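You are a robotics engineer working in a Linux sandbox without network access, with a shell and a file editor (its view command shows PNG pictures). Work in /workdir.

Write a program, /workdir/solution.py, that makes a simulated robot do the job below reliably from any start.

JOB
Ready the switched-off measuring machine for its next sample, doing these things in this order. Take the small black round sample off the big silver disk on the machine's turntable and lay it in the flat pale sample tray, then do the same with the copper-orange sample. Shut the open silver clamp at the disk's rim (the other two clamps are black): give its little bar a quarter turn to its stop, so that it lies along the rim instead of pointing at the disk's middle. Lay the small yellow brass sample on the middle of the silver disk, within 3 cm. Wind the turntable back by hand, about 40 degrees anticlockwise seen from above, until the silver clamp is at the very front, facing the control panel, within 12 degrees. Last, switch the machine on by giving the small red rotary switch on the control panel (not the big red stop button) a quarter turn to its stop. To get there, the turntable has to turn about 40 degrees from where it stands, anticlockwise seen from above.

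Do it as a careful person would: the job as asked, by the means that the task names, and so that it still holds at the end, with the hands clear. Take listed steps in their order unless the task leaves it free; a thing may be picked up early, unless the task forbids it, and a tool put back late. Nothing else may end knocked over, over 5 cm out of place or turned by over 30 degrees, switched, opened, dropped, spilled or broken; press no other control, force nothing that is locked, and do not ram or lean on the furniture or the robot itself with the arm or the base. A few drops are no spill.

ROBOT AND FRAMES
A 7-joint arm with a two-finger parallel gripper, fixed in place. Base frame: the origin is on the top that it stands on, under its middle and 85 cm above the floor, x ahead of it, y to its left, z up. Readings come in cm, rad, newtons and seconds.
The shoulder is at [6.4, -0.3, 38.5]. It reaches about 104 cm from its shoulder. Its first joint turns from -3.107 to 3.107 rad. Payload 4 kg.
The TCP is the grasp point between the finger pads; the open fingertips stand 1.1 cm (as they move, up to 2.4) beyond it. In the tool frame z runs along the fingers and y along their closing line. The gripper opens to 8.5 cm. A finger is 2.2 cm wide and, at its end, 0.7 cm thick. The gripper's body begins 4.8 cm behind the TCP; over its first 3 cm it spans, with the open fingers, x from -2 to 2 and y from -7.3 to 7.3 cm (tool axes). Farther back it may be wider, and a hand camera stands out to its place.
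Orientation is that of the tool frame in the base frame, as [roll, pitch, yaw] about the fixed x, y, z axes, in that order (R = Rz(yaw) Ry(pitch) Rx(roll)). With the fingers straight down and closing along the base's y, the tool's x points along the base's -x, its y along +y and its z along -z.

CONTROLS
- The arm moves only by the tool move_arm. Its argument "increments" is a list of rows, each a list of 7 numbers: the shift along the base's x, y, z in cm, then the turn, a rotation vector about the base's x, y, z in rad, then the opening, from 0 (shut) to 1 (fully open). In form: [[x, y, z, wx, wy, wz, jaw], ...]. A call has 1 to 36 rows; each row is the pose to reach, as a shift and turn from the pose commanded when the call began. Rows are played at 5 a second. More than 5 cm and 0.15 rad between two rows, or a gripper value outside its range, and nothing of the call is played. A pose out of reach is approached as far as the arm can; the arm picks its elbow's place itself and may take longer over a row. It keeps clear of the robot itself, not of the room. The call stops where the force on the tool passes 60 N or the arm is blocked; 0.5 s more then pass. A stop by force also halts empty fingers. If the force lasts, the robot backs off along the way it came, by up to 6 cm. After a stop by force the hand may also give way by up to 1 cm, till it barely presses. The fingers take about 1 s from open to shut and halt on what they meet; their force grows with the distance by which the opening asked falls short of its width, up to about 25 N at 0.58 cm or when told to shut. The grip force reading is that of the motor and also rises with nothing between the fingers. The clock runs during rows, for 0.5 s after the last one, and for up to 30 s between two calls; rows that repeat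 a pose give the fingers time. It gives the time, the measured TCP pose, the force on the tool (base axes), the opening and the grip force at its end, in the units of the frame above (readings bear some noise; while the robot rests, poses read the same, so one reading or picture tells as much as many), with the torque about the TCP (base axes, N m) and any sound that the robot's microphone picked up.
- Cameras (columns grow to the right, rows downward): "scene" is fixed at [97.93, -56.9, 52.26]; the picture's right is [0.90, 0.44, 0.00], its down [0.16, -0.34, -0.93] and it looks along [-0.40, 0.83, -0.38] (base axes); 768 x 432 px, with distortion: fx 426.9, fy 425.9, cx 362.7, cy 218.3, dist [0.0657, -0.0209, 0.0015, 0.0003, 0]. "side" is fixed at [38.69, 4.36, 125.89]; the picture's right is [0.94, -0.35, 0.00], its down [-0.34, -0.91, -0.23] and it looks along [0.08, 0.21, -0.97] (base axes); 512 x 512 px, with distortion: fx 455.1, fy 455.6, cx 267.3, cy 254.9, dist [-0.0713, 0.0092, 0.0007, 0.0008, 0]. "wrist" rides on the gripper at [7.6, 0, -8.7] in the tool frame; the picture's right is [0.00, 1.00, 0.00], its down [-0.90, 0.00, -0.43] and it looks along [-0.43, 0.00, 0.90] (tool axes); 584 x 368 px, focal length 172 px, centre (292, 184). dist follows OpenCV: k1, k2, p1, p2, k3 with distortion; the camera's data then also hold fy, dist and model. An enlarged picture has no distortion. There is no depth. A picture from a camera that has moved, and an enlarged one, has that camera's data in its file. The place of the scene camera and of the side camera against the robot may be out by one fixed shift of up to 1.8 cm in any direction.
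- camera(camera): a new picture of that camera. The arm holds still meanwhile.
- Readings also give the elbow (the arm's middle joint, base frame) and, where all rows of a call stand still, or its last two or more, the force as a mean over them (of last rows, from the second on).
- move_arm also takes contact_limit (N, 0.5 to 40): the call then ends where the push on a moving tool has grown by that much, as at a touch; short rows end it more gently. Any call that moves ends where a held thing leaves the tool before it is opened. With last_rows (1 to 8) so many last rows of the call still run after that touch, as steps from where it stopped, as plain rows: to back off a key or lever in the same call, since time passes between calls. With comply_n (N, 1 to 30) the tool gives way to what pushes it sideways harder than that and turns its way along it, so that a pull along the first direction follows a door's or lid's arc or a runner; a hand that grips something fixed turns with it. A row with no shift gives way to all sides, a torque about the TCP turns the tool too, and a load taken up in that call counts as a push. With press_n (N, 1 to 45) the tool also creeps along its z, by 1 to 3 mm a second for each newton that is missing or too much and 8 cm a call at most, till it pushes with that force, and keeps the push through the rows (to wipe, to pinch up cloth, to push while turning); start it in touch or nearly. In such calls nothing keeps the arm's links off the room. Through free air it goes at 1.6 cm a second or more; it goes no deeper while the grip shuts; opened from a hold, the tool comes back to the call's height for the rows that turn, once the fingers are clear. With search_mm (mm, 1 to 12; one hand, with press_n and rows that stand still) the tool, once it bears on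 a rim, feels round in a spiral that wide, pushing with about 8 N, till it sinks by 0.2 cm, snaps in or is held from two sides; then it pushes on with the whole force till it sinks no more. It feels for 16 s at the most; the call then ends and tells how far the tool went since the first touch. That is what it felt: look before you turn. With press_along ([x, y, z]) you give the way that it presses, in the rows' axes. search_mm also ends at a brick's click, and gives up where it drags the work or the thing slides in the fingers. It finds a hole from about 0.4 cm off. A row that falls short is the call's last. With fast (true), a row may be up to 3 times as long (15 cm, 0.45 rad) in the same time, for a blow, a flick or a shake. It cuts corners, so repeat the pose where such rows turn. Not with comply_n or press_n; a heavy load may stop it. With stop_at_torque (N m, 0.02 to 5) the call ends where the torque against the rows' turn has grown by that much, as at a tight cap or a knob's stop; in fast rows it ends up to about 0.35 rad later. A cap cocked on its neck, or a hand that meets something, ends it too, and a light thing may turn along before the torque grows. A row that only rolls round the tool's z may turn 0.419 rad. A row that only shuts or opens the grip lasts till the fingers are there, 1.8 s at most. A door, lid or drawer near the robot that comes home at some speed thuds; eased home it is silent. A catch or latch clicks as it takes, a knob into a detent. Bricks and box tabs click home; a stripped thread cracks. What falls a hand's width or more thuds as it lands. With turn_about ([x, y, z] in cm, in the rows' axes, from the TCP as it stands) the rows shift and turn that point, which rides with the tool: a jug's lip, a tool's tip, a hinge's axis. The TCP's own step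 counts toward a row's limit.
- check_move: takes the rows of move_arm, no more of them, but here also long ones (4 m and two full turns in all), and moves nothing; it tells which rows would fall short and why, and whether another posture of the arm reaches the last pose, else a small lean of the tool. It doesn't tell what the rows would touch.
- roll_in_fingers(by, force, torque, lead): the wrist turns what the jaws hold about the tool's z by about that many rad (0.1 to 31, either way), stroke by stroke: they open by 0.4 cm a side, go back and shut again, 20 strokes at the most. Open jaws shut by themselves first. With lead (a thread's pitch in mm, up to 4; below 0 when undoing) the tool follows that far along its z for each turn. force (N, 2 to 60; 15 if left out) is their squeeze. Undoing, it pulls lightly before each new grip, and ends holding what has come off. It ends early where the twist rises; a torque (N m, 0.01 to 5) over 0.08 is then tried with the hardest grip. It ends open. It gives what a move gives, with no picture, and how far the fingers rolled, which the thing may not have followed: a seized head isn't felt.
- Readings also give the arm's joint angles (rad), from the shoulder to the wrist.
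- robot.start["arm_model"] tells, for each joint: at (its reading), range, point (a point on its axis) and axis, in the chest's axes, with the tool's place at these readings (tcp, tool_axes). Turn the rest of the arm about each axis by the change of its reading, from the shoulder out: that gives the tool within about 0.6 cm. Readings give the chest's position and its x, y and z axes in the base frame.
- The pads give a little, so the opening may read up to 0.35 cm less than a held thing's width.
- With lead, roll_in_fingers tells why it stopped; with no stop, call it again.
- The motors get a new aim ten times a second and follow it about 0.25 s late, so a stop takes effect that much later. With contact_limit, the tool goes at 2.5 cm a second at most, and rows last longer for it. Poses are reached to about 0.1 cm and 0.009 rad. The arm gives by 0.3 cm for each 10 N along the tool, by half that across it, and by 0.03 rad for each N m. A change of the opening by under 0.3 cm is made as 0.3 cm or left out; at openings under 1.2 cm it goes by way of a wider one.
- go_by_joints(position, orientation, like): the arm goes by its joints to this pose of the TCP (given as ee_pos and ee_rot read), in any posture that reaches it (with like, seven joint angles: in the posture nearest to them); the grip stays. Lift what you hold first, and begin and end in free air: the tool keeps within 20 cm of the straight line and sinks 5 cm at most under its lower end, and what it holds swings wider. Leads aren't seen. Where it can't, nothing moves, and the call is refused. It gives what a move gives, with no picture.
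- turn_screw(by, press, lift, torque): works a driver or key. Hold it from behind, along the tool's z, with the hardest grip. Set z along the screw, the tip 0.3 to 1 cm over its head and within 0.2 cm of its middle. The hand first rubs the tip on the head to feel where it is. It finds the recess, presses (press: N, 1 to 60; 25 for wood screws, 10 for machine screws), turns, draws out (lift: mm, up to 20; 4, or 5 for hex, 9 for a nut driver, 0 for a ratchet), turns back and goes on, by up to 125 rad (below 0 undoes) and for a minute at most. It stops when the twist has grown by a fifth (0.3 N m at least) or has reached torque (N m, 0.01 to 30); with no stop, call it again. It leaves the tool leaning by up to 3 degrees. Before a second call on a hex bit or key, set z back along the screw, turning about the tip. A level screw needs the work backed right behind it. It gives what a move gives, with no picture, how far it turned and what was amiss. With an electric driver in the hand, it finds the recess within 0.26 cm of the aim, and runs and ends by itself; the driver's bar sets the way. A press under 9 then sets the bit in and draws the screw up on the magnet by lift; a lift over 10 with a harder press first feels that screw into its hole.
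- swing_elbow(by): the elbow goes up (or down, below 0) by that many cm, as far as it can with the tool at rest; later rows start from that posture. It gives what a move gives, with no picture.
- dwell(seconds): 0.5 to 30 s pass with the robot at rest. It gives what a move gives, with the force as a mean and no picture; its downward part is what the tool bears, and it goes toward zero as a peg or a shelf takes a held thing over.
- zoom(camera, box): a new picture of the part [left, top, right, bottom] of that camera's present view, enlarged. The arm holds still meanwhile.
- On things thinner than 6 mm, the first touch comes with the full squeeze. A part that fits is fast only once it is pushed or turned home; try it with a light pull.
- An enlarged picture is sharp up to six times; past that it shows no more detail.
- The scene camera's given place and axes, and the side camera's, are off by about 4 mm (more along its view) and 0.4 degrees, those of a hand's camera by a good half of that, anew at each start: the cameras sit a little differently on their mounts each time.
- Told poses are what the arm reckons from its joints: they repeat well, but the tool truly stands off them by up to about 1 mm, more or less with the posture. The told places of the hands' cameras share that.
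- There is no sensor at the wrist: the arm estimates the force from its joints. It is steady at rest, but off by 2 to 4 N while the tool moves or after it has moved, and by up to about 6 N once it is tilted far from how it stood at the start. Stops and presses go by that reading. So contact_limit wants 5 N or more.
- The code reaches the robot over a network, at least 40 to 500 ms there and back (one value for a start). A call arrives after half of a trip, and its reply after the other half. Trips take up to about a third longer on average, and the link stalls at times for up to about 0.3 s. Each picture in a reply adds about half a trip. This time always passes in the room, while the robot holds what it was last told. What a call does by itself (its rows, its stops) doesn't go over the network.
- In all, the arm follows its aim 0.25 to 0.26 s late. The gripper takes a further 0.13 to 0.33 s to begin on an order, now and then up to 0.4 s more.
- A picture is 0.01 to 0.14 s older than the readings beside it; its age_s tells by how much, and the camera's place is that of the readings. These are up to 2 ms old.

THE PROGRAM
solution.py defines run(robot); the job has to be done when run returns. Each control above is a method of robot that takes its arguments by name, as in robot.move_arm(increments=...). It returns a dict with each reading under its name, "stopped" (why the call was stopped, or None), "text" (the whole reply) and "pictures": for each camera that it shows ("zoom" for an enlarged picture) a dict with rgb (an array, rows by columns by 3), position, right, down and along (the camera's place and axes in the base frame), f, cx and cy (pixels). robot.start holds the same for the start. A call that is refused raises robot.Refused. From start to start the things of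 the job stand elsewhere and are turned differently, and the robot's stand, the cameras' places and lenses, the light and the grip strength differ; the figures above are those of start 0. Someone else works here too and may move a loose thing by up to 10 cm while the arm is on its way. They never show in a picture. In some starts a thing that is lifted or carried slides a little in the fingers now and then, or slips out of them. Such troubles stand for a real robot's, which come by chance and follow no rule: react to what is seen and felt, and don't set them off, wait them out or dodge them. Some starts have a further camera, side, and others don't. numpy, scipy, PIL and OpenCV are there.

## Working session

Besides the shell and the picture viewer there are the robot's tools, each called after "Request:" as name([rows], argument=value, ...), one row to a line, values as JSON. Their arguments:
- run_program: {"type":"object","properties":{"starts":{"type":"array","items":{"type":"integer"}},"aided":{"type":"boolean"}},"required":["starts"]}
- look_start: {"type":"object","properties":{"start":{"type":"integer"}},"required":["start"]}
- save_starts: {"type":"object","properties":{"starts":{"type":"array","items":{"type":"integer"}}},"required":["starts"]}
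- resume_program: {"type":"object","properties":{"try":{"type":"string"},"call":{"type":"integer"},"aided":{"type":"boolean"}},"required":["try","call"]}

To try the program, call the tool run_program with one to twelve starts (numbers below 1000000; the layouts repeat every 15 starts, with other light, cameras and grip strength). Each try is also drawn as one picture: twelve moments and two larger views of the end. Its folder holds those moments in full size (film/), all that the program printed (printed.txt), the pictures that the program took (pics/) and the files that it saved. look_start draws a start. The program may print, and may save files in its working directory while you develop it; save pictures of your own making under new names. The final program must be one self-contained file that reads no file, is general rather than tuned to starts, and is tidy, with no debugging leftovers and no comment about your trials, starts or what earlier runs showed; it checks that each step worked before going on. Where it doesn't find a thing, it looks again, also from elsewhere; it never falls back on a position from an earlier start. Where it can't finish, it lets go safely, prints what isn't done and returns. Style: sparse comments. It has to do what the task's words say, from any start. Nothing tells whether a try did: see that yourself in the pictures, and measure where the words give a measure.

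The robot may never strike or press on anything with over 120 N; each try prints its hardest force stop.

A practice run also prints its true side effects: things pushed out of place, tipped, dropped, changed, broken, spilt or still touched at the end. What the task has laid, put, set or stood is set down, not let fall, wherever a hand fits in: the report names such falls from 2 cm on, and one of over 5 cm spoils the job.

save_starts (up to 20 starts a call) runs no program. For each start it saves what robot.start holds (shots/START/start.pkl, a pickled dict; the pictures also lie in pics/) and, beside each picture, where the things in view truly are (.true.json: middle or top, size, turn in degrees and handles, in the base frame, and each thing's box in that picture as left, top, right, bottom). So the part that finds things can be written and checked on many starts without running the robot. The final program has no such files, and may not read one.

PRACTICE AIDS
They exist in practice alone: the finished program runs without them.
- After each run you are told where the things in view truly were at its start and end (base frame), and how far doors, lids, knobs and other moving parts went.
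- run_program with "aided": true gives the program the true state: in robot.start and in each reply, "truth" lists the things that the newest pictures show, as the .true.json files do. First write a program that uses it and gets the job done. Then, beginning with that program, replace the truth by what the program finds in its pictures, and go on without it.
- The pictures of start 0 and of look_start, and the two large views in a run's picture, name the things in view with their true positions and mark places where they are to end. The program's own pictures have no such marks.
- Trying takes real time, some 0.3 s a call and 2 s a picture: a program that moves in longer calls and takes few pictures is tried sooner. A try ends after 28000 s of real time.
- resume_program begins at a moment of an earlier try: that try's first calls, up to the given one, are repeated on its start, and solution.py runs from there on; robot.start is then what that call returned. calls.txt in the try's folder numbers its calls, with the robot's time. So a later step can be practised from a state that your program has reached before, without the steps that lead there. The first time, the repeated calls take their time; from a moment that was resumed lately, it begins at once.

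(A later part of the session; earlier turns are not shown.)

```bash
cd /workdir && cat src/d_job.py; cat spy.py
```

```text
class Scene:
    """What has been seen so far, in the machine's frame."""

    def __init__(self):
        self.clamp = FRONT - 40
        self.tray = None
        self.strangers = []  # the other things in the tray, in the tray's frame
        self.samples = {}    # (x, y, height of what it lies on)

    def others(self):
        return list(self.tray.to_base(np.reshape(self.strangers, (-1, 3)))) if self.tray else []

    def obstacles(self, without=None):
        things = [post(CLAMP_RADIUS * unit(self.clamp + turn), 2.1, 0, BAR_TOP + 0.2, 0.3) for turn in CLAMP_SPACING]
        if self.tray:
            things.append([*self.tray.origin[:2], *TRAY_HALF, 0, self.tray.place[2], 0, TRAY_FLOOR, 0.1])
            for side in (*np.eye(2), *-np.eye(2)):
                middle = self.tray.to_base([*(side * (TRAY_HALF - 0.2)), 0])
                things.append([*middle[:2], *np.where(side, 0.2, TRAY_HALF), 0, self.tray.place[2], 0, TRAY_RIM, 0.35])
        spots = self.others() + [spot for kind, spot in self.samples.items() if kind != without]
        return WORKPLACE + things + [post(spot, SAMPLE_RADIUS, 0, spot[2] + 1.3) for spot in spots]

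    def floor_at(self, xy, without):
        """The height that a sample would lie at there; far below the bench where there is no room for it."""
        obstacles = np.array(self.obstacles(without))
        below = gaps(np.array([*xy, 0]), obstacles) <= 0
        return obstacles[below, 7].max(initial=-99)

    def free_spots(self, spots, without):
        higher = [thing for thing in self.obstacles(without) if thing[7] > spots[0, 2] + 0.1]
        return spots[gaps(spots + [0, 0, 0.1], higher).min(1) > SAMPLE_RADIUS + 0.4]

    def in_tray(self, spot, margin):
        return self.tray is not None and np.all(np.abs(self.tray.from_base(spot)[:2]) < TRAY_HALF - margin)

    def sightings(self, view, middle, half):
        """What looks like a sample in this part of the view, as (weight, kind, spot), the surest first."""
        found, lookalikes = [], self.others() + [place for _, place in COLOURED_CONTROLS]
        for level in (DISK_TOP, STAGE_TOP) if middle[1] > -30 else (0, PANEL_TOP):
            plan = Plan(view, middle, half, level + 1.2, 10)
            for xy in plan.rounds():
                kind = plan.kind_at(xy)
                floor = self.floor_at(xy, kind)
                if kind and abs(floor - level) < 1.8 and all(np.linalg.norm(xy - at[:2]) > 3.3 for at in lookalikes):
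                    top = view.on_level(view.project([*xy, level + 1.2]), floor + THICKNESS[kind])[0]
                    spot, score = match_round(view, np.array([*top[:2], floor]), THICKNESS[kind])
                    found.append(((score - ROUND) / (SURELY_ROUND - ROUND), kind, spot))
        return sorted(found, key=lambda sighting: -sighting[0])

    def note_coloured(self, sightings):
        self.samples.update({kind: spot for weight, kind, spot in sightings[::-1] if kind != "black" and weight > 1})

    def note_tray(self, view, middle, reach):
        """Notes the tray and whatever else lies in it; tells whether it was seen."""
        place = match_tray(view, middle, reach)
        if place is None:
            return False
        before = self.tray.place[2] if self.tray else 0
        self.tray = Frame(*place[:2], before + wrap(place[2] - before, 180))
        for xy in Plan(view, place, 12, TRAY_FLOOR + 1.1, 10).rounds():
            spot, known = np.array([*xy, TRAY_FLOOR]), self.others() + list(self.samples.values())
            if self.in_tray(spot, SAMPLE_RADIUS) and all(np.linalg.norm(spot - other) > 2.5 for other in known):
                self.strangers.append(self.tray.from_base(spot))
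        return True


class Job:
    """The steps of the job."""

    def __init__(self, robot):
        self.hand = Hand(robot)
        self.eye = Eye(robot, self.hand)
        self.scene = Scene()
        self.located = False

    def go(self, goals):
        """Moves through free air to one of the poses, unless a held sample slips out on the way."""
        hand, obstacles = self.hand, self.scene.obstacles()
        for _ in range(3):
            loaded, before = hand.loaded, hand.state
            if hand.travel(goals, obstacles) or loaded != hand.loaded:
                return
            if hand.state is not before:
                hand.move(shifted(hand.pose, 2, 1), contact_limit=15)
            elif hand.travel([shifted(hand.pose, back, 8) for back in (0, 8, -8)], obstacles):
                hand.untwist(slack=0.1)
        raise Failure("the way is blocked")

    def go_and_face(self, place, distance, side=0):
        """Brings the hand camera to where it sees a place on the bench past the fingers."""
        hand, goals = self.hand, []
        loaded = hand.loaded
        for tilt, turn in itertools.product((30, 20, 40, 10, 0), (0, 25, -25)):
            pose = np.array([*place, hand.outward(place) + side + turn, tilt], float)
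            pose[:3] -= tool_axes(pose) @ (CAMERA_MOUNT + distance * np.array([-0.14, 0, 0.99]))
            goals.append(pose)
        if hand.pose[1] > GATE[1] + 3:
            self.go(GATE)
        if hand.loaded == loaded:
            self.go(goals)
        if hand.loaded == loaded:
            hand.untwist()

    def look_from(self, pose, middle=None, half=0.0):
        self.go(pose)
        self.hand.untwist()
        return self.eye.look(middle, half)

    def spot_machine(self):
        """Roughly where the machine stands, from the fixed cameras or by turning the hand's."""
        hand = self.hand
        for view in self.eye.overviews():
            if frame := match_panel(view):
                return frame
        first = hand.pose
        for turn in (60, -60, 120, -120):
            if not hand.move(first + [0, 0, 0, turn, 0], rest=1, contact_limit=15):
                if frame := match_panel(self.eye.look()):
                    return frame
        raise Failure("the control panel isn't in sight")

    def locate(self):
        hand, eye = self.hand, self.eye
        hand.frame = self.spot_machine()
        self.located = True
        hand.swing_to(PANEL_VIEWS[0][0])
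        for shift in ((0, 0, 0, 0, 0), (3, -3, 4, -15, 0), (-3, -2, 6, 10, -5)):
            if rough := match_panel(self.look_from(np.add(PANEL_VIEWS[0][0], shift))):
                hand.frame = hand.frame.then(rough)
                if eye.calibrate([self.look_from(np.add(pose, shift), *aim) for pose, *aim in PANEL_VIEWS]):
                    return
        raise Failure("the control panel can't be measured")

    def survey(self):
        scene = self.scene
        for pose, middle, half in BENCH_VIEWS[:2]:
            view = self.look_from(pose, middle, half)
            scene.note_tray(view, middle, half)
            scene.note_coloured(scene.sightings(view, middle, half + 6))
        if not scene.tray:
            self.find_tray()
        self.find_clamp()
        self.find_sample("copper", np.array([0, 0, DISK_TOP]))

    def find_tray(self):
        """Looks for the tray from where the hand is, then from above it, then all over the bench."""
        scene, loaded = self.scene, self.hand.loaded
        for side in (None, 0, 35) if scene.tray else ():
            if side is not None:
                self.go_and_face(scene.tray.origin, 32, side)
            if self.hand.loaded != loaded or scene.note_tray(self.eye.look(scene.tray.origin, 20), scene.tray.origin, 13):
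                return
        for pose, middle, half in BENCH_VIEWS:
            if scene.note_tray(self.look_from(pose, middle, half), middle, half) or self.hand.loaded != loaded:
                return
        raise Failure("the tray isn't in sight")

    def tray_has_moved(self):
        tray = self.scene.tray
        view, middle = self.eye.look(tray.origin, 18), [*tray.origin[:2], TRAY_RIM]
        _, staying = search(view, TRAY_OUTLINE, middle, 0.5, [tray.place[2]], 4, crisp=True)
        _, best = search(view, TRAY_OUTLINE, middle, 12, tray.place[2] + np.arange(-30, 31, 3), 4, crisp=True)
        return best > 1.3 * staying + 0.02

    def lookouts(self, near):
        """Views that between them cover every place a sample may be, the likeliest first."""
        on_machine = near[1] > -30
        for side in () if on_machine else (0, 35):
            self.go_and_face(near, 26, side)
            yield self.eye.look(near, 15), near, 20
        machine = DISK_VIEWS + STAGE_VIEWS
        for pose, middle, half in machine + BENCH_VIEWS if on_machine else BENCH_VIEWS + machine:
            yield self.look_from(pose, middle, half), middle, half + 4

    def find_sample(self, kind, near):
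        """Looks till the sample is seen clearly once, or less clearly in the same place from several sides."""
        scene, sightings = self.scene, []
        self.hand.grip(GRASP_OPENING)
        scene.samples.pop(kind, None)
        for view, middle, half in self.lookouts(near):
            latest = scene.sightings(view, middle, half)
            scene.note_coloured(latest)
            latest = [(weight, spot) for weight, seen, spot in latest if seen == kind]
            sightings += latest
            for _, spot in latest:
                if sum(weight for weight, other in sightings if np.linalg.norm(other - spot) < 0.6) > 1:
                    scene.samples[kind] = spot
                    return spot
        raise Failure(f"the {kind} sample isn't in sight")

    def plan_pinch(self, spots, tilts, obstacles, width, bias=None):
        """A route (here, hover, just above, there) that brings the fingertips to one of the spots."""
        here, routes, costs = self.hand.pose, [], []
        exits = EXITS if len(spots) == 1 else EXITS[:1]
        for spot, spot_cost in zip(spots, np.zeros(len(spots)) if bias is None else bias):
            outward = self.hand.outward(spot)
            for turn, tilt, (rank, (lift, back, up)) in itertools.product(range(-80, 101, 10), tilts, enumerate(exits)):
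                pose = pinch_pose(spot[:2], spot[2] + 0.15, outward + turn, tilt, 2 * SAMPLE_RADIUS)
                routes.append([here, shifted(pose, back, up), shifted(pose, 0, lift), pose])
                costs.append(spot_cost + 0.3 * (turn / 90) ** 2 + 0.03 * abs(tilt - tilts[0]) + 0.1 * rank)
        return self.hand.choose(routes, obstacles, width, True, np.array(costs)) if routes else None

    def pick(self, kind, tilts):
        """Takes the sample from where it was seen, looking again on the way; tells whether it is in the hand."""
        hand, scene = self.hand, self.scene
        spot = scene.samples[kind]
        route = self.plan_pinch([spot], tilts, scene.obstacles(kind), GRASP_OPENING)
        if route is None:
            raise Failure(f"the {kind} sample can't be reached")

        def aim(waypoint):
            return route[waypoint] + [*(scene.samples[kind] - spot), 0, 0]

        def still_there():
            seen, score = match_round(self.eye.look(spot, 6), spot, THICKNESS[kind])
            if score > ROUND:
                scene.samples[kind] = seen
            return score > ROUND

        if hand.move(aim(1), rest=1) or not still_there():
            return False
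        if not hand.move(aim(2), step=1.0, rest=1, contact_limit=12) and still_there():
            hand.move(aim(2), aim(3), step=0.3, rest=1, contact_limit=8)
            if hand.pose[2] < aim(3)[2] + 0.5 and abs(hand.grip(0) - 2 * SAMPLE_RADIUS) > 0.5:
                hand.grip(GRASP_OPENING)
        hand.move(aim(2), aim(1), step=1.2)
        return hand.loaded

    def set_down(self, kind, route, floor, disturbed=lambda: False):
        """Follows the route, lowers the held sample till it rests, and lets go."""
        hand = self.hand
        hover, above, there = route[1:]
        if hand.move(hover, rest=1):
            return
        if not (hand.move(above, step=1.5, rest=1, contact_limit=12) or disturbed()) and hand.loaded:
            hand.move(shifted(there, 0, -0.5), step=0.15, contact_limit=6)
            self.scene.samples[kind] = self.under_fingers(floor)
            hand.grip(RELEASE_OPENING)
        hand.move(above, hover, step=1.2)

    def under_fingers(self, floor):
        pose = self.hand.pose
        return np.array([*(pose[:3] + tool_axes(pose) @ [-1.1, 0, fingertip(2 * SAMPLE_RADIUS)])[:2], floor])

    def plan_laying(self, kind, spots, middle, tilt):
        """A route to a free one of the spots. The sample lies level at the tilt it was taken with."""
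        spots, obstacles = self.scene.free_spots(spots, kind), self.scene.obstacles(kind)
        bias = 0.04 * np.linalg.norm(spots - middle, axis=1)
        for tilts in ((tilt, min(tilt + 10, 62)), (tilt - 10,), (tilt - 20,)):
            route = self.plan_pinch(spots, tilts, obstacles, RELEASE_OPENING, bias)
            if route is not None:
                return route
        raise Failure(f"there is no room for the {kind} sample")

    def lay_in_tray(self, kind):
        hand, scene = self.hand, self.scene
        tilt = hand.pose[4]
        grid = np.array(list(itertools.product(np.arange(-7, 7.1), np.arange(-4, 4.1), [TRAY_FLOOR])))
        for _ in range(4):
            self.go_and_face(scene.tray.origin, 29)
            if hand.loaded:
                self.find_tray()
            if hand.loaded:
                route = self.plan_laying(kind, scene.tray.to_base(grid), scene.tray.origin, tilt)
                self.set_down(kind, route, TRAY_FLOOR, self.tray_has_moved)
            if not hand.loaded:
                return
        raise Failure(f"the {kind} sample can't be laid in the tray")

    def lay_on_disk(self, kind):
        hand, middle = self.hand, np.array([0, 0, DISK_TOP])
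        tilt = hand.pose[4]
        for _ in range(3):
            self.go(GATE)
            if hand.loaded:
                hand.untwist()
            if hand.loaded:
                self.set_down(kind, self.plan_laying(kind, middle[None], middle, tilt), DISK_TOP)
            if not hand.loaded:
                return
        raise Failure(f"the {kind} sample can't be laid on the disk")

    def lies_in_tray(self, kind):
        scene = self.scene
        if scene.samples[kind][2] > PANEL_TOP - 1:
            return False
        self.find_tray()
        spot = scene.samples[kind]
        return scene.in_tray(spot, SAMPLE_RADIUS) and scene.floor_at(spot[:2], kind) < TRAY_RIM

    def lies_on_disk(self, kind):
        return np.linalg.norm(self.scene.samples[kind] - [0, 0, DISK_TOP]) < 2

    def transfer(self, kind, usual_place, tilts, lay, arrived):
        """Moves a sample until it is seen lying where it belongs."""
        samples = self.scene.samples
        near = samples.get(kind, np.array(usual_place, float))
        for attempt in range(9):
            near = self.find_sample(kind, near)
            if arrived(kind):
                return
            if attempt < 8 and self.pick(kind, tilts):
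                del samples[kind]
                lay(kind)
                near = samples.get(kind, self.under_fingers(0))
        raise Failure(f"the {kind} sample isn't in its place")

    def twist(self, xy, tip_height, headings, tilts, opening):
        """Pinches a bar from above and turns it clockwise to its stop."""
        hand = self.hand

        def pose(heading, tilt):
            tip = tool_axes([0, 0, 0, heading, tilt])[:, 2] * fingertip(1.0)
            return np.array([*([*xy, tip_height] - tip), heading, tilt])

        first = pose(headings[0], tilts[0])
        hand.grip(opening)
        self.go(shifted(first, 0, 3))
        if not hand.move(first, step=0.3, rest=1, contact_limit=8) and 0.5 < hand.grip(0) < 1.6:
            arc = [pose(*angles) for angles in np.linspace((headings[0], tilts[0]), (headings[1] - 4, tilts[1]), 30)]
            hand.move(*arc, rest=1, stop_at_torque=0.9)
        hand.grip(opening)
        hand.move(shifted(hand.pose, 0, 4), step=1.0)

    def find_clamp(self):
        """The silver clamp's pivot, and how far its bar is from lying along the rim."""
        for offset, tilt in ((0, 20), (0, 32), (22, 20), (-22, 20), (44, 20), (66, 20)):
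            angle = self.scene.clamp + offset
            view = self.look_from([*(21 * unit(angle)), 22, angle + 180, tilt], [*(CLAMP_RADIUS * unit(angle)), BAR_TOP], 7)
            if found := match_clamp(view, angle):
                self.scene.clamp = bearing(found[0])
                return found
        raise Failure("the silver clamp isn't in sight")

    def shut_clamp(self):
        for attempt in range(4):
            pivot, bar = self.find_clamp()
            if bar < 6:
                return
            if attempt < 3:
                shut = self.scene.clamp + 90
                self.twist(pivot, BAR_TOP - 0.45, (shut + bar, shut), (7 * bar / 90, 0), 2.6)
        raise Failure("the clamp's bar doesn't turn")

    def push_turntable(self, tilt):
        """Pushes the silver clamp's lug round to the front with one finger of the open hand."""
        hand, first = self.hand, self.scene.clamp

        def pose(angle, lead):
            xy = RING_RADIUS * unit(angle) + (lead + (FULL_OPEN - LUG_WIDTH) / 2) * unit(angle + 90)
            return pinch_pose(xy, RING_TOP + 0.3, angle + 180, tilt, FULL_OPEN)

        hand.grip(FULL_OPEN)
        aim, reached = pose(first, -1.2), first
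        self.go(shifted(aim, 0, 4))
        stopped = hand.move(aim, step=0.4, rest=1, contact_limit=8)
        for _ in range(30):
            reached = max(first, bearing(hand.pose) - bearing(pose(0, 0)))
            if stopped or reached > FRONT - 2:
                break
            lead = (aim - pose(reached, 0))[:2] @ unit(reached + 90)
            moving = reached > first + 1.5
            goal = pose(min(reached + (4 if moving or lead < 1.5 else 2), FRONT), lead)
            stopped, aim = hand.move(goal, step=0.3, aim=aim), goal
        hand.move(pose(reached, -1.2), step=1.0, aim=None if stopped else aim)
        hand.move(shifted(hand.pose, 0, 4), step=1.0)
        self.scene.clamp = reached

    def wind_turntable(self):
        for tilt in (20, 26, 14, 20, None):
            self.find_clamp()
            short = FRONT - self.scene.clamp
            if abs(short) < (7 if tilt and short > 0 else 11):
                return
            if tilt is None or short < 0:
                raise Failure("the silver clamp isn't at the front")
            self.push_turntable(tilt)

    def find_switch(self):
        """The red switch's pivot, and how far it has yet to turn."""
        self.hand.grip(5)
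        for z, heading in ((12, 100), (14, 70), (16, 120)):
            if found := match_switch(self.look_from([*SWITCH, z, heading, -6], [*SWITCH, BLADE_TOP], 4)):
                return found
        raise Failure("the red switch isn't in sight")

    def switch_on(self):
        for attempt in range(4):
            pivot, blade = self.find_switch()
            if blade < 6:
                return
            if attempt < 3:
                self.twist(pivot, BLADE_TOP - 1.2, (SWITCH_ON + blade, SWITCH_ON), (-6, -6), 2.8)
        raise Failure("the red switch doesn't turn")

    def withdraw(self):
        """Sets down whatever is still held, and takes the hand clear."""
        hand = self.hand
        if not self.located:
            return
        if hand.loaded:
            middle, tilt = np.array([25.0, -58, 0]), max(hand.pose[4], 45)
            spots = middle + np.array(list(itertools.product(range(-16, 17, 4), range(-8, 9, 4), [0])))
            self.go_and_face(middle, 29)
            self.set_down("held", self.plan_laying("held", spots, middle, tilt), 0)
        self.go(PANEL_VIEWS[0][0])


def run(robot):
    job = Job(robot)
    steps = [
        ("find the machine", job.locate),
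        ("find the tray and the clamp", job.survey),
        *((f"lay the {kind} sample in the tray",
           lambda kind=kind: job.transfer(kind, (0, 0, DISK_TOP), TILTS_FOR_TRAY, job.lay_in_tray, job.lies_in_tray))
          for kind in ("black", "copper")),
        ("shut the silver clamp", job.shut_clamp),
        ("lay the brass sample on the disk",
         lambda: job.transfer("brass", (30, -58, 0), TILTS_FOR_DISK, job.lay_on_disk, job.lies_on_disk)),
        ("wind the turntable back", job.wind_turntable),
        ("switch the machine on", job.switch_on),
    ]
    try:
        while steps:
            steps[0][1]()
            steps.pop(0)
    except (Failure, robot.Refused) as trouble:
        print(f"Stopped: {trouble}. Not done: {'; '.join(name for name, _ in steps)}.")
    try:
        job.withdraw()
    except (Failure, robot.Refused) as trouble:
        print(f"The hand couldn't withdraw: {trouble}.")


import pickle, time, traceback, builtins
np.set_printoptions(precision=2,suppress=True,linewidth=200)
OUT=[]; PICS=[]
def log(*a): OUT.append(' '.join(map(str,a)))
class Spy:
    def __init__(s,robot): s.r=robot; s.start=robot.start; s.Refused=robot.Refused; s.job=None; s.T={t['name']:t for t in robot.start.get('truth',[])}; s.n=0
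    def __getattr__(s,name):
        def call(**k):
            o=getattr(s.r,name)(**k); h=s.job.hand; s.n+=1
            s.T.update({t['name']:t for t in o.get('truth',[])})
            if o.get('stopped'): log('   STOP',s.n,name,o['stopped'][:90],h.frame.from_base(o['ee_pos']),o.get('grip_width'),o.get('clock'))
            for l in o['text'].split('\n'):
                if 'sound' in l or 'heard' in l: log('   SOUND',l,o.get('clock'))
            for cam,p in (o.get('pictures') or {}).items():
                q=dict(p); q['rgb']=cv2.imencode('.png',p['rgb'])[1]
                PICS.append(dict(pic=q,n=s.n,tag=STACK[-1] if STACK else '',cam=k.get('camera'),truth=dict(s.T),state={a:b for a,b in h.state.items() if a not in('pictures','truth','text','arm_model')},frame=h.frame.place,opening=h.opening,err=s.job.eye.mount_error))
            return o
        return call
STACK=[]; SPY=[]
def short(v):
    if isinstance(v,Frame): return 'Frame%s'%np.array(v.place)
    if isinstance(v,(list,tuple)): return '('+','.join(short(a) for a in v[:5])+')'
    if isinstance(v,np.ndarray): return str(v if v.ndim==1 else v[-1])
    if isinstance(v,float): return '%.2f'%v
    return str(v) if isinstance(v,(str,int,bool,np.bool_,type(None))) else '.'
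def traced(f,name,nargs):
    def g(*a,**k):
        STACK.append(name); t=time.time()
        try: r=f(*a,**k)
        finally: STACK.pop()
        log(' '*len(STACK)+name,*[short(x) for x in a[1:1+nargs]],'->',short(r),'#%d t=%s (%.1fs)'%(SPY[0].n,SPY[0].job.hand.state['clock'],time.time()-t)); return r
    return g
for _n,_a in dict(spot_machine=0,locate=0,survey=0,find_tray=0,tray_has_moved=0,find_sample=2,plan_pinch=0,pick=1,set_down=1,lies_in_tray=1,lies_on_disk=1,transfer=1,find_clamp=0,find_switch=0,push_turntable=1,twist=0,withdraw=0).items(): setattr(Job,_n,traced(getattr(Job,_n),_n,_a))
Scene.sightings=traced(Scene.sightings,'sightings',0); Eye.calibrate=traced(Eye.calibrate,'calibrate',0)
match_tray=traced(match_tray,'match_tray',0)
_mr=match_round
def match_round(*a):
    r=_mr(*a)
    if STACK[-1]=='pick': log('    round',r[0],'%.2f'%r[1])
    return r
_init=Job.__init__
def _spied(s,robot): robot.job=s; _init(s,robot)
Job.__init__=_spied
_run=run
def run(robot):
    spy=Spy(robot); SPY[:]=[spy]; OUT.clear(); PICS.clear(); STACK.clear()
    try: _run(spy)
    except Exception: log(traceback.format_exc()); print(traceback.format_exc()[-600:])
    j=spy.job; log('frame',np.array(j.hand.frame.place),j.eye.mount_error,'strangers',j.scene.strangers,'samples',j.scene.samples)
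    pickle.dump(PICS,open('log.pkl','wb')); open('log.txt','w').write('\n'.join(OUT)+'\n')
```

Request:
run_program(starts=[30,31,32,33,34,35,36,37], aided=true)

```text
start 30: the program ran to its end; ended at 365 s after 167 calls; force stops 0; side effects: none; picture: runs/017_start30/film.png
truly, at the start (base frame, cm): graphite sample middle [41.8, 60.0, 15.5], turned 0.0 degrees; sample tray middle [77.8, 8.1, 0.5], turned 94.0 degrees; copper sample middle [37.3, 48.7, 15.3], turned 80.0 degrees; front disk clamp middle [30.9, 48.1, 15.2], turned to 90.0 degrees (shut 0.0, open 90.0); brass sample middle [93.5, 0.8, 0.6], turned -24.0 degrees; middle of the circular disk top [41.8, 60.0, 14.8], turned -40.0 degrees; turntable middle [41.8, 60.0, 11.2], turned to -40.0 degrees (shut 0.0, open 360.0); mains switch middle [19.5, 25.7, 4.0], turned to 0.0 degrees (shut 0.0, open 90.0)
truly, at the end (base frame, cm): graphite sample middle [77.5, 12.2, 1.0], turned -79.0 degrees; sample tray middle [77.8, 8.1, 0.5], turned 94.0 degrees; copper sample middle [74.8, 8.0, 0.8], turned -20.0 degrees; front disk clamp middle [41.6, 43.8, 15.2], turned to 0.0 degrees (shut 0.0, open 90.0); brass sample middle [41.7, 60.0, 15.4], turned 107.0 degrees; middle of the circular disk top [41.9, 60.0, 14.8], turned 1.0 degrees; turntable middle [41.9, 60.0, 11.2], turned to 1.4 degrees (shut 0.0, open 360.0); mains switch middle [19.5, 25.7, 4.0], turned to 90.0 degrees (shut 0.0, open 90.0); jog right key middle [42.2, 17.2, 3.5], slid to -0.0 (shut 0.0, open 0.2); jog down key middle [38.6, 15.4, 3.5], slid to -0.0 (shut 0.0, open 0.2); jog up key middle [38.6, 19.3, 3.5], slid to -0.0 (shut 0.0, open 0.2); home key middle [48.5, 16.8, 3.5], slid to -0.0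 (shut 0.0, open 0.2); jog left key middle [35.0, 17.2, 3.5], slid to -0.0 (shut 0.0, open 0.2); zero key middle [53.5, 16.8, 3.5], slid to -0.0 (shut 0.0, open 0.2); speed dial middle [28.8, 18.7, 4.0], turned to 60.0 degrees (shut 0.0, open 120.0); measure key middle [58.5, 16.8, 3.5], slid to -0.0 (shut 0.0, open 0.2)
truly, parts that move: front disk clamp turns from 0 (shut) to 90 (open) degrees: 90 at the start, -0 to 90 on the way, 0 at the end; turntable turns from 0 (shut) to 360 (open) degrees: -40 at the start, -40 to 1.4 on the way, 1.4 at the end; mains switch turns from 0 (shut) to 90 (open) degrees: 0 at the start, 0 to 90 on the way, 90 at the end; jog right key slides from 0 (shut) to 2 (open) mm: -0 at the start, -0 to -0 on the way, -0 at the end; jog down key slides from 0 (shut) to 2 (open) mm: -0 at the start, -0 to -0 on the way, -0 at the end; jog up key slides from 0 (shut) to 2 (open) mm: -0 at the start, -0 to -0 on the way, -0 at the end; jog left key slides from 0 (shut) to 2 (open) mm: -0 at the start, -0 to -0 on the way, -0 at the end; home key slides from 0 (shut) to 2 (open) mm: -0 at the start, -0 to -0 on the way, -0 at the end

start 31: the program ran to its end; ended at 328 s after 148 calls; force stops 0; side effects: none; picture: runs/017_start31/film.png
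truly, at the start (base frame, cm): graphite sample middle [41.8, 60.0, 15.5], turned 0.0 degrees; sample tray middle [86.1, 5.8, 0.5], turned -117.0 degrees; copper sample middle [32.7, 65.1, 15.3], turned -95.0 degrees; front disk clamp middle [30.9, 48.1, 15.2], turned to 90.0 degrees (shut 0.0, open 90.0); brass sample middle [65.5, -10.1, 0.6], turned 30.0 degrees; middle of the circular disk top [41.8, 60.0, 14.8], turned -40.0 degrees; turntable middle [41.8, 60.0, 11.2], turned to -40.0 degrees (shut 0.0, open 360.0); mains switch middle [19.5, 25.7, 4.0], turned to 0.0 degrees (shut 0.0, open 90.0); blue air hose middle [-1.4, 49.7, 19.7]; red air hose middle [-2.3, 51.9, 20.0]; arm head middle [22.0, 65.3, 44.2], slid to 0.0 (shut 0.0, open 7.2); black trigger lead middle [25.5, 63.0, 59.9]; white probe cable middle [-2.4, 56.5, 17.6]; grey probe lead middle [24.9, 64.1, 63.9]; grey shutter lead middle [24.8, 65.4, 63.2]; arm carriage middle [11.0, 75.3, 49.8], slid to 0.0 (shut 0.0, open 13.8)
truly, at the end (base frame, cm): graphite sample middle [85.7, 2.9, 1.0], turned -67.0 degrees; sample tray middle [86.1, 5.8, 0.5], turned -117.0 degrees; copper sample middle [81.2, 2.9, 0.8], turned 149.0 degrees; front disk clamp middle [42.0, 43.8, 15.2], turned to 0.0 degrees (shut 0.0, open 90.0); brass sample middle [41.9, 60.2, 15.4], turned 152.0 degrees; middle of the circular disk top [41.9, 60.0, 14.8], turned 3.0 degrees; turntable middle [41.9, 60.0, 11.2], turned to 2.8 degrees (shut 0.0, open 360.0); mains switch middle [19.5, 25.7, 4.0], turned to 90.0 degrees (shut 0.0, open 90.0); jog right key middle [42.2, 17.2, 3.5], slid to -0.0 (shut 0.0, open 0.2); jog down key middle [38.6, 15.4, 3.5], slid to -0.0 (shut 0.0, open 0.2); jog up key middle [38.6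, 19.3, 3.5], slid to -0.0 (shut 0.0, open 0.2); home key middle [48.5, 16.8, 3.5], slid to -0.0 (shut 0.0, open 0.2); jog left key middle [35.0, 17.2, 3.5], slid to -0.0 (shut 0.0, open 0.2); zero key middle [53.5, 16.8, 3.5], slid to -0.0 (shut 0.0, open 0.2); speed dial middle [28.8, 18.7, 4.0], turned to 60.0 degrees (shut 0.0, open 120.0); measure key middle [58.5, 16.8, 3.5], slid to -0.0 (shut 0.0, open 0.2)
truly, parts that move: front disk clamp turns from 0 (shut) to 90 (open) degrees: 90 at the start, -0 to 90 on the way, 0 at the end; turntable turns from 0 (shut) to 360 (open) degrees: -40 at the start, -40 to 2.8 on the way, 2.8 at the end; mains switch turns from 0 (shut) to 90 (open) degrees: 0 at the start, 0 to 90 on the way, 90 at the end; arm head slides from 0 (shut) to 72 (open) mm: 0 at the start, 0 to 0 on the way, 0 at the end; arm carriage slides from 0 (shut) to 138 (open) mm: 0 at the start, 0 to 0 on the way, 0 at the end; jog right key slides from 0 (shut) to 2 (open) mm: -0 at the start, -0 to -0 on the way, -0 at the end; jog down key slides from 0 (shut) to 2 (open) mm: -0 at the start, -0 to -0 on the way, -0 at the end; jog up key slides from 0 (shut) to 2 (open) mm: -0 at the start, -0 to -0 on the way, -0 at the end

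start 32: the program ran to its end; ended at 362 s after 161 calls; force stops 0; side effects: none; picture: runs/017_start32/film.png
truly, at the start (base frame, cm): graphite sample middle [41.8, 60.0, 15.5], turned 0.0 degrees; sample tray middle [81.7, 10.0, 0.5], turned -102.0 degrees; copper sample middle [40.6, 71.3, 15.3], turned 52.0 degrees; front disk clamp middle [30.9, 48.1, 15.2], turned to 90.0 degrees (shut 0.0, open 90.0); brass sample middle [52.3, -3.8, 0.6], turned 98.0 degrees; middle of the circular disk top [41.8, 60.0, 14.8], turned -40.0 degrees; turntable middle [41.8, 60.0, 11.2], turned to -40.0 degrees (shut 0.0, open 360.0); mains switch middle [19.5, 25.7, 4.0], turned to 0.0 degrees (shut 0.0, open 90.0); arm head middle [22.0, 65.3, 44.2], slid to 0.0 (shut 0.0, open 7.2); black trigger lead middle [25.5, 63.0, 59.9]; blue air hose middle [-1.4, 49.7, 19.7]; grey probe lead middle [24.9, 64.1, 63.9]; red air hose middle [-2.3, 51.9, 20.0]; grey shutter lead middle [24.8, 65.4, 63.2]; arm carriage middle [11.0, 75.3, 49.8], slid to 0.0 (shut 0.0, open 13.8); white probe cable middle [-2.4, 56.5, 17.6]
truly, at the end (base frame, cm): graphite sample middle [83.5, 5.6, 1.0], turned -85.0 degrees; sample tray middle [81.7, 10.0, 0.5], turned -102.0 degrees; copper sample middle [79.0, 6.5, 0.8], turned -17.0 degrees; front disk clamp middle [41.9, 43.8, 15.2], turned to 0.0 degrees (shut 0.0, open 90.0); brass sample middle [41.8, 60.6, 15.4], turned 163.0 degrees; middle of the circular disk top [41.9, 60.0, 14.8], turned 2.0 degrees; turntable middle [41.9, 60.0, 11.2], turned to 2.4 degrees (shut 0.0, open 360.0); mains switch middle [19.5, 25.7, 4.0], turned to 90.0 degrees (shut 0.0, open 90.0); jog right key middle [42.2,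 17.2, 3.5], slid to -0.0 (shut 0.0, open 0.2); jog down key middle [38.6, 15.4, 3.5], slid to -0.0 (shut 0.0, open 0.2); jog up key middle [38.6, 19.3, 3.5], slid to -0.0 (shut 0.0, open 0.2); home key middle [48.5, 16.8, 3.5], slid to -0.0 (shut 0.0, open 0.2); jog left key middle [35.0, 17.2, 3.5], slid to -0.0 (shut 0.0, open 0.2); zero key middle [53.5, 16.8, 3.5], slid to -0.0 (shut 0.0, open 0.2); speed dial middle [28.8, 18.7, 4.0], turned to 60.0 degrees (shut 0.0, open 120.0); measure key middle [58.5, 16.8, 3.5], slid to -0.0 (shut 0.0, open 0.2)
truly, parts that move: front disk clamp turns from 0 (shut) to 90 (open) degrees: 90 at the start, -0 to 90 on the way, 0 at the end; turntable turns from 0 (shut) to 360 (open) degrees: -40 at the start, -40 to 2.4 on the way, 2.4 at the end; mains switch turns from 0 (shut) to 90 (open) degrees: 0 at the start, 0 to 90 on the way, 90 at the end; arm head slides from 0 (shut) to 72 (open) mm: 0 at the start, 0 to 0 on the way, 0 at the end; arm carriage slides from 0 (shut) to 138 (open) mm: 0 at the start, 0 to 0 on the way, 0 at the end; jog right key slides from 0 (shut) to 2 (open) mm: -0 at the start, -0 to -0 on the way, -0 at the end; jog down key slides from 0 (shut) to 2 (open) mm: -0 at the start, -0 to -0 on the way, -0 at the end; jog up key slides from 0 (shut) to 2 (open) mm: -0 at the start, -0 to -0 on the way, -0 at the end

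start 33: the program ran to its end; ended at 341 s after 155 calls; force stops 0; side effects: none; picture: runs/017_start33/film.png
truly, at the start (base frame, cm): graphite sample middle [41.8, 60.0, 15.5], turned 0.0 degrees; sample tray middle [80.4, 20.3, 0.5], turned -113.0 degrees; copper sample middle [36.6, 68.2, 15.3], turned 100.0 degrees; front disk clamp middle [30.9, 48.1, 15.2], turned to 90.0 degrees (shut 0.0, open 90.0); brass sample middle [67.3, -4.0, 0.6], turned 161.0 degrees; middle of the circular disk top [41.8, 60.0, 14.8], turned -40.0 degrees; turntable middle [41.8, 60.0, 11.2], turned to -40.0 degrees (shut 0.0, open 360.0); mains switch middle [19.5, 25.7, 4.0], turned to 0.0 degrees (shut 0.0, open 90.0); black sensor lead middle [50.0, 58.0, 38.5]; black filter lead middle [50.6, 59.2, 39.1]; sensor drum middle [56.0, 59.7, 29.1], turned to 0.0 degrees (shut 0.0, open 10.0); emergency stop middle [62.8, 24.7, 5.5], slid to -0.0 (shut 0.0, open 0.6); home key middle [48.5, 16.8, 3.5], slid to -0.0 (shut 0.0, open 0.2); zero key middle [53.5, 16.8, 3.5], slid to -0.0 (shut 0.0, open 0.2); jog right key middle [42.2, 17.2, 3.5], slid to -0.0 (shut 0.0, open 0.2); measure key middle [58.5, 16.8, 3.5], slid to -0.0 (shut 0.0, open 0.2)
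truly, at the end (base frame, cm): graphite sample middle [80.5, 17.2, 1.0], turned -56.0 degrees; sample tray middle [80.4, 20.3, 0.5], turned -113.0 degrees; copper sample middle [75.1, 15.0, 0.8], turned 46.0 degrees; front disk clamp middle [42.0, 43.8, 15.2], turned to 0.0 degrees (shut 0.0, open 90.0); brass sample middle [42.0, 60.2, 15.4], turned -75.0 degrees; middle of the circular disk top [41.9, 60.0, 14.8], turned 3.0 degrees; turntable middle [41.9, 60.0, 11.2], turned to 2.6 degrees (shut 0.0, open 360.0); mains switch middle [19.5, 25.7, 4.0], turned to 90.0 degrees (shut 0.0, open 90.0); jog right key middle [42.2, 17.2, 3.5], slid to -0.0 (shut 0.0, open 0.2); jog down key middle [38.6, 15.4, 3.5], slid to -0.0 (shut 0.0, open 0.2); jog up key middle [38.6, 19.3, 3.5], slid to -0.0 (shut 0.0, open 0.2); home key middle [48.5, 16.8, 3.5], slid to -0.0 (shut 0.0, open 0.2); jog left key middle [35.0, 17.2, 3.5], slid to -0.0 (shut 0.0, open 0.2); zero key middle [53.5, 16.8, 3.5], slid to -0.0 (shut 0.0, open 0.2); speed dial middle [28.8, 18.7, 4.0], turned to 60.0 degrees (shut 0.0, open 120.0); measure key middle [58.5, 16.8, 3.5], slid to -0.0 (shut 0.0, open 0.2)
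truly, parts that move: front disk clamp turns from 0 (shut) to 90 (open) degrees: 90 at the start, -0.1 to 90 on the way, 0 at the end; turntable turns from 0 (shut) to 360 (open) degrees: -40 at the start, -40 to 2.6 on the way, 2.6 at the end; mains switch turns from 0 (shut) to 90 (open) degrees: 0 at the start, 0 to 90 on the way, 90 at the end; sensor drum turns from 0 (shut) to 10 (open) degrees: 0 at the start, 0 to 0 on the way, 0 at the end; emergency stop slides from 0 (shut) to 6 (open) mm: -0 at the start, -0 to -0 on the way, -0 at the end; home key slides from 0 (shut) to 2 (open) mm: -0 at the start, -0 to -0 on the way, -0 at the end; zero key slides from 0 (shut) to 2 (open) mm: -0 at the start, -0 to -0 on the way, -0 at the end; jog right key slides from 0 (shut) to 2 (open) mm: -0 at the start, -0 to -0 on the way, -0 at the end

start 34: the program ran to its end; ended at 308 s after 143 calls; force stops 0; side effects: none; picture: runs/017_start34/film.png
truly, at the start (base frame, cm): graphite sample middle [41.8, 60.0, 15.5], turned 0.0 degrees; sample tray middle [91.4, 8.1, 0.5], turned -145.0 degrees; copper sample middle [53.4, 56.1, 15.3], turned 171.0 degrees; front disk clamp middle [30.9, 48.1, 15.2], turned to 90.0 degrees (shut 0.0, open 90.0); brass sample middle [62.2, 1.6, 0.6], turned 136.0 degrees; middle of the circular disk top [41.8, 60.0, 14.8], turned -40.0 degrees; turntable middle [41.8, 60.0, 11.2], turned to -40.0 degrees (shut 0.0, open 360.0); mains switch middle [19.5, 25.7, 4.0], turned to 0.0 degrees (shut 0.0, open 90.0); arm head middle [22.0, 65.3, 44.2], slid to 0.0 (shut 0.0, open 7.2); blue air hose middle [-1.4, 49.7, 19.7]; red air hose middle [-2.3, 51.9, 20.0]; black trigger lead middle [25.5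, 63.0, 59.9]; grey probe lead middle [24.9, 64.1, 63.9]; grey shutter lead middle [24.8, 65.4, 63.2]; white probe cable middle [-2.4, 56.5, 17.6]; arm carriage middle [11.0, 75.3, 49.8], slid to 0.0 (shut 0.0, open 13.8)
truly, at the end (base frame, cm): graphite sample middle [89.7, 5.7, 1.0], turned -86.0 degrees; sample tray middle [91.4, 8.1, 0.5], turned -145.0 degrees; copper sample middle [85.2, 4.9, 0.8], turned 124.0 degrees; front disk clamp middle [41.9, 43.8, 15.2], turned to 0.0 degrees (shut 0.0, open 90.0); brass sample middle [42.2, 60.3, 15.4], turned -123.0 degrees; middle of the circular disk top [41.9, 60.0, 14.8], turned 3.0 degrees; turntable middle [41.9, 60.0, 11.2], turned to 2.6 degrees (shut 0.0, open 360.0); mains switch middle [19.5, 25.7, 4.0], turned to 90.0 degrees (shut 0.0, open 90.0); jog right key middle [42.2, 17.2, 3.5], slid to -0.0 (shut 0.0, open 0.2); jog down key middle [38.6, 15.4, 3.5], slid to -0.0 (shut 0.0, open 0.2); jog up key middle [38.6, 19.3, 3.5], slid to -0.0 (shut 0.0, open 0.2); home key middle [48.5, 16.8, 3.5], slid to -0.0 (shut 0.0, open 0.2); jog left key middle [35.0, 17.2, 3.5], slid to -0.0 (shut 0.0, open 0.2); zero key middle [53.5, 16.8, 3.5], slid to -0.0 (shut 0.0, open 0.2); speed dial middle [28.8, 18.7, 4.0], turned to 60.0 degrees (shut 0.0, open 120.0); measure key middle [58.5, 16.8, 3.5], slid to -0.0 (shut 0.0, open 0.2)
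truly, parts that move: front disk clamp turns from 0 (shut) to 90 (open) degrees: 90 at the start, -0 to 90 on the way, 0 at the end; turntable turns from 0 (shut) to 360 (open) degrees: -40 at the start, -40 to 2.6 on the way, 2.6 at the end; mains switch turns from 0 (shut) to 90 (open) degrees: 0 at the start, 0 to 90 on the way, 90 at the end; arm head slides from 0 (shut) to 72 (open) mm: 0 at the start, 0 to 0 on the way, 0 at the end; arm carriage slides from 0 (shut) to 138 (open) mm: 0 at the start, 0 to 0 on the way, 0 at the end; jog right key slides from 0 (shut) to 2 (open) mm: -0 at the start, -0 to -0 on the way, -0 at the end; jog down key slides from 0 (shut) to 2 (open) mm: -0 at the start, -0 to -0 on the way, -0 at the end; jog up key slides from 0 (shut) to 2 (open) mm: -0 at the start, -0 to -0 on the way, -0 at the end

start 35: the program ran to its end; ended at 319 s after 153 calls; force stops 0; side effects: none; picture: runs/017_start35/film.png
truly, at the start (base frame, cm): graphite sample middle [41.8, 60.0, 15.5], turned 0.0 degrees; sample tray middle [96.1, 6.0, 0.5], turned 16.0 degrees; copper sample middle [43.2, 48.8, 15.3], turned -146.0 degrees; front disk clamp middle [30.9, 48.1, 15.2], turned to 90.0 degrees (shut 0.0, open 90.0); brass sample middle [58.8, 2.6, 0.6], turned 150.0 degrees; middle of the circular disk top [41.8, 60.0, 14.8], turned -40.0 degrees; turntable middle [41.8, 60.0, 11.2], turned to -40.0 degrees (shut 0.0, open 360.0); mains switch middle [19.5, 25.7, 4.0], turned to 0.0 degrees (shut 0.0, open 90.0); zero key middle [53.5, 16.8, 3.5], slid to -0.0 (shut 0.0, open 0.2); home key middle [48.5, 16.8, 3.5], slid to -0.0 (shut 0.0, open 0.2); emergency stop middle [62.8, 24.7, 5.5], slid to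 -0.0 (shut 0.0, open 0.6); measure key middle [58.5, 16.8, 3.5], slid to -0.0 (shut 0.0, open 0.2); jog right key middle [42.2, 17.2, 3.5], slid to -0.0 (shut 0.0, open 0.2); scan key middle [63.5, 16.8, 3.5], slid to -0.0 (shut 0.0, open 0.2); jog down key middle [38.6, 15.4, 3.5], slid to -0.0 (shut 0.0, open 0.2); jog up key middle [38.6, 19.3, 3.5], slid to -0.0 (shut 0.0, open 0.2)
truly, at the end (base frame, cm): graphite sample middle [97.7, 7.7, 1.0], turned -84.0 degrees; sample tray middle [96.1, 6.0, 0.5], turned 16.0 degrees; copper sample middle [102.3, 6.9, 0.8], turned 126.0 degrees; front disk clamp middle [41.9, 43.8, 15.2], turned to -0.0 degrees (shut 0.0, open 90.0); brass sample middle [41.9, 60.2, 15.4], turned -121.0 degrees; middle of the circular disk top [41.9, 60.0, 14.8], turned 2.0 degrees; turntable middle [41.9, 60.0, 11.2], turned to 2.3 degrees (shut 0.0, open 360.0); mains switch middle [19.5, 25.7, 4.0], turned to 90.0 degrees (shut 0.0, open 90.0); jog right key middle [42.2, 17.2, 3.5], slid to -0.0 (shut 0.0, open 0.2); jog down key middle [38.6, 15.4, 3.5], slid to -0.0 (shut 0.0, open 0.2); jog up key middle [38.6, 19.3, 3.5], slid to -0.0 (shut 0.0, open 0.2); home key middle [48.5, 16.8, 3.5], slid to -0.0 (shut 0.0, open 0.2); jog left key middle [35.0, 17.2, 3.5], slid to -0.0 (shut 0.0, open 0.2); zero key middle [53.5, 16.8, 3.5], slid to -0.0 (shut 0.0, open 0.2); speed dial middle [28.8, 18.7, 4.0], turned to 60.0 degrees (shut 0.0, open 120.0); measure key middle [58.5, 16.8, 3.5], slid to -0.0 (shut 0.0, open 0.2)
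truly, parts that move: front disk clamp turns from 0 (shut) to 90 (open) degrees: 90 at the start, -0.1 to 90 on the way, -0 at the end; turntable turns from 0 (shut) to 360 (open) degrees: -40 at the start, -40 to 2.3 on the way, 2.3 at the end; mains switch turns from 0 (shut) to 90 (open) degrees: 0 at the start, 0 to 90.1 on the way, 90 at the end; zero key slides from 0 (shut) to 2 (open) mm: -0 at the start, -0 to -0 on the way, -0 at the end; home key slides from 0 (shut) to 2 (open) mm: -0 at the start, -0 to -0 on the way, -0 at the end; emergency stop slides from 0 (shut) to 6 (open) mm: -0 at the start, -0 to -0 on the way, -0 at the end; measure key slides from 0 (shut) to 2 (open) mm: -0 at the start, -0 to -0 on the way, -0 at the end; jog right key slides from 0 (shut) to 2 (open) mm: -0 at the start, -0 to -0 on the way, -0 at the end

start 36: the program ran to its end; ended at 339 s after 159 calls; force stops 0; side effects: none; picture: runs/017_start36/film.png
truly, at the start (base frame, cm): graphite sample middle [36.8, 60.0, 15.5], turned 0.0 degrees; sample tray middle [89.3, 3.2, 0.5], turned 123.0 degrees; copper sample middle [33.3, 48.9, 15.3], turned -25.0 degrees; front disk clamp middle [25.9, 48.1, 15.2], turned to 90.0 degrees (shut 0.0, open 90.0); brass sample middle [52.7, 0.6, 0.6], turned -82.0 degrees; middle of the circular disk top [36.8, 60.0, 14.8], turned -40.0 degrees; turntable middle [36.8, 60.0, 11.2], turned to -40.0 degrees (shut 0.0, open 360.0); mains switch middle [14.5, 25.7, 4.0], turned to 0.0 degrees (shut 0.0, open 90.0); emergency stop middle [57.8, 24.7, 5.5], slid to -0.0 (shut 0.0, open 0.6); zero key middle [48.5, 16.8, 3.5], slid to -0.0 (shut 0.0, open 0.2); measure key middle [53.5, 16.8, 3.5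], slid to -0.0 (shut 0.0, open 0.2); home key middle [43.5, 16.8, 3.5], slid to -0.0 (shut 0.0, open 0.2); scan key middle [58.5, 16.8, 3.5], slid to -0.0 (shut 0.0, open 0.2); black sensor lead middle [45.0, 58.0, 38.5]; jog right key middle [37.2, 17.2, 3.5], slid to -0.0 (shut 0.0, open 0.2); black filter lead middle [45.6, 59.2, 39.1]
truly, at the end (base frame, cm): graphite sample middle [87.5, 4.4, 1.0], turned -79.0 degrees; sample tray middle [89.3, 3.2, 0.5], turned 123.0 degrees; copper sample middle [84.6, 8.5, 0.8], turned -167.0 degrees; front disk clamp middle [36.7, 43.8, 15.2], turned to 0.0 degrees (shut 0.0, open 90.0); brass sample middle [36.7, 60.0, 15.4], turned 3.0 degrees; middle of the circular disk top [36.9, 60.0, 14.8], turned 2.0 degrees; turntable middle [36.9, 60.0, 11.2], turned to 1.6 degrees (shut 0.0, open 360.0); mains switch middle [14.5, 25.7, 4.0], turned to 90.0 degrees (shut 0.0, open 90.0); jog right key middle [37.2, 17.2, 3.5], slid to -0.0 (shut 0.0, open 0.2); jog down key middle [33.6, 15.4, 3.5], slid to -0.0 (shut 0.0, open 0.2); jog up key middle [33.6, 19.3, 3.5], slid to -0.0 (shut 0.0, open 0.2); home key middle [43.5, 16.8, 3.5], slid to -0.0 (shut 0.0, open 0.2); jog left key middle [30.0, 17.2, 3.5], slid to -0.0 (shut 0.0, open 0.2); zero key middle [48.5, 16.8, 3.5], slid to -0.0 (shut 0.0, open 0.2); speed dial middle [23.8, 18.7, 4.0], turned to 60.0 degrees (shut 0.0, open 120.0); measure key middle [53.5, 16.8, 3.5], slid to -0.0 (shut 0.0, open 0.2)
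truly, parts that move: front disk clamp turns from 0 (shut) to 90 (open) degrees: 90 at the start, -0 to 90 on the way, 0 at the end; turntable turns from 0 (shut) to 360 (open) degrees: -40 at the start, -40 to 1.6 on the way, 1.6 at the end; mains switch turns from 0 (shut) to 90 (open) degrees: 0 at the start, 0 to 90 on the way, 90 at the end; emergency stop slides from 0 (shut) to 6 (open) mm: -0 at the start, -0 to -0 on the way, -0 at the end; zero key slides from 0 (shut) to 2 (open) mm: -0 at the start, -0 to -0 on the way, -0 at the end; measure key slides from 0 (shut) to 2 (open) mm: -0 at the start, -0 to -0 on the way, -0 at the end; home key slides from 0 (shut) to 2 (open) mm: -0 at the start, -0 to -0 on the way, -0 at the end; scan key slides from 0 (shut) to 2 (open) mm: -0 at the start, -0 to -0 on the way, -0 at the end

start 37: the program ran to its end; ended at 378 s after 157 calls; force stops 0; side effects: none; picture: runs/017_start37/film.png
truly, at the start (base frame, cm): graphite sample middle [36.8, 60.0, 15.5], turned 0.0 degrees; sample tray middle [64.6, 0.0, 0.5], turned 105.0 degrees; copper sample middle [34.7, 69.9, 15.3], turned 114.0 degrees; front disk clamp middle [25.9, 48.1, 15.2], turned to 90.0 degrees (shut 0.0, open 90.0); brass sample middle [81.1, 0.8, 0.6], turned -119.0 degrees; middle of the circular disk top [36.8, 60.0, 14.8], turned -40.0 degrees; turntable middle [36.8, 60.0, 11.2], turned to -40.0 degrees (shut 0.0, open 360.0); mains switch middle [14.5, 25.7, 4.0], turned to 0.0 degrees (shut 0.0, open 90.0); black sensor lead middle [45.0, 58.0, 38.5]; black filter lead middle [45.6, 59.2, 39.1]; arm head middle [17.0, 65.3, 44.2], slid to 0.0 (shut 0.0, open 7.2); sensor drum middle [51.0, 59.7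, 29.1], turned to 0.0 degrees (shut 0.0, open 10.0); black trigger lead middle [20.5, 63.0, 59.9]; circular disk middle [36.8, 60.0, 14.6], turned -40.0 degrees; second belt pulley middle [14.4, 49.8, 11.3], turned to 358.1 degrees (shut 0.0, open 360.0); grey probe lead middle [19.9, 64.1, 63.9]
truly, at the end (base frame, cm): graphite sample middle [63.6, 3.9, 1.0], turned -47.0 degrees; sample tray middle [64.6, 0.0, 0.5], turned 105.0 degrees; copper sample middle [63.0, -1.2, 0.8], turned 86.0 degrees; front disk clamp middle [36.9, 43.8, 15.2], turned to -0.0 degrees (shut 0.0, open 90.0); brass sample middle [36.7, 60.4, 15.4], turned 14.0 degrees; middle of the circular disk top [36.9, 60.0, 14.8], turned 2.0 degrees; turntable middle [36.9, 60.0, 11.2], turned to 2.3 degrees (shut 0.0, open 360.0); mains switch middle [14.5, 25.7, 4.0], turned to 90.0 degrees (shut 0.0, open 90.0); jog right key middle [37.2, 17.2, 3.5], slid to -0.0 (shut 0.0, open 0.2); jog down key middle [33.6, 15.4, 3.5], slid to -0.0 (shut 0.0, open 0.2); jog up key middle [33.6, 19.3, 3.5], slid to -0.0 (shut 0.0, open 0.2); home key middle [43.5, 16.8, 3.5], slid to -0.0 (shut 0.0, open 0.2); jog left key middle [30.0, 17.2, 3.5], slid to -0.0 (shut 0.0, open 0.2); zero key middle [48.5, 16.8, 3.5], slid to -0.0 (shut 0.0, open 0.2); speed dial middle [23.8, 18.7, 4.0], turned to 60.0 degrees (shut 0.0, open 120.0); measure key middle [53.5, 16.8, 3.5], slid to -0.0 (shut 0.0, open 0.2)
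truly, parts that move: front disk clamp turns from 0 (shut) to 90 (open) degrees: 90 at the start, -0 to 90 on the way, -0 at the end; turntable turns from 0 (shut) to 360 (open) degrees: -40 at the start, -40 to 2.3 on the way, 2.3 at the end; mains switch turns from 0 (shut) to 90 (open) degrees: 0 at the start, 0 to 90 on the way, 90 at the end; arm head slides from 0 (shut) to 72 (open) mm: 0 at the start, 0 to 0 on the way, 0 at the end; sensor drum turns from 0 (shut) to 10 (open) degrees: 0 at the start, 0 to 0 on the way, 0 at the end; second belt pulley turns from 0 (shut) to 360 (open) degrees: 358.1 at the start, -20.3 to 358.3 on the way, -20.3 at the end; jog right key slides from 0 (shut) to 2 (open) mm: -0 at the start, -0 to -0 on the way, -0 at the end; jog down key slides from 0 (shut) to 2 (open) mm: -0 at the start, -0 to -0 on the way, -0 at the end
```

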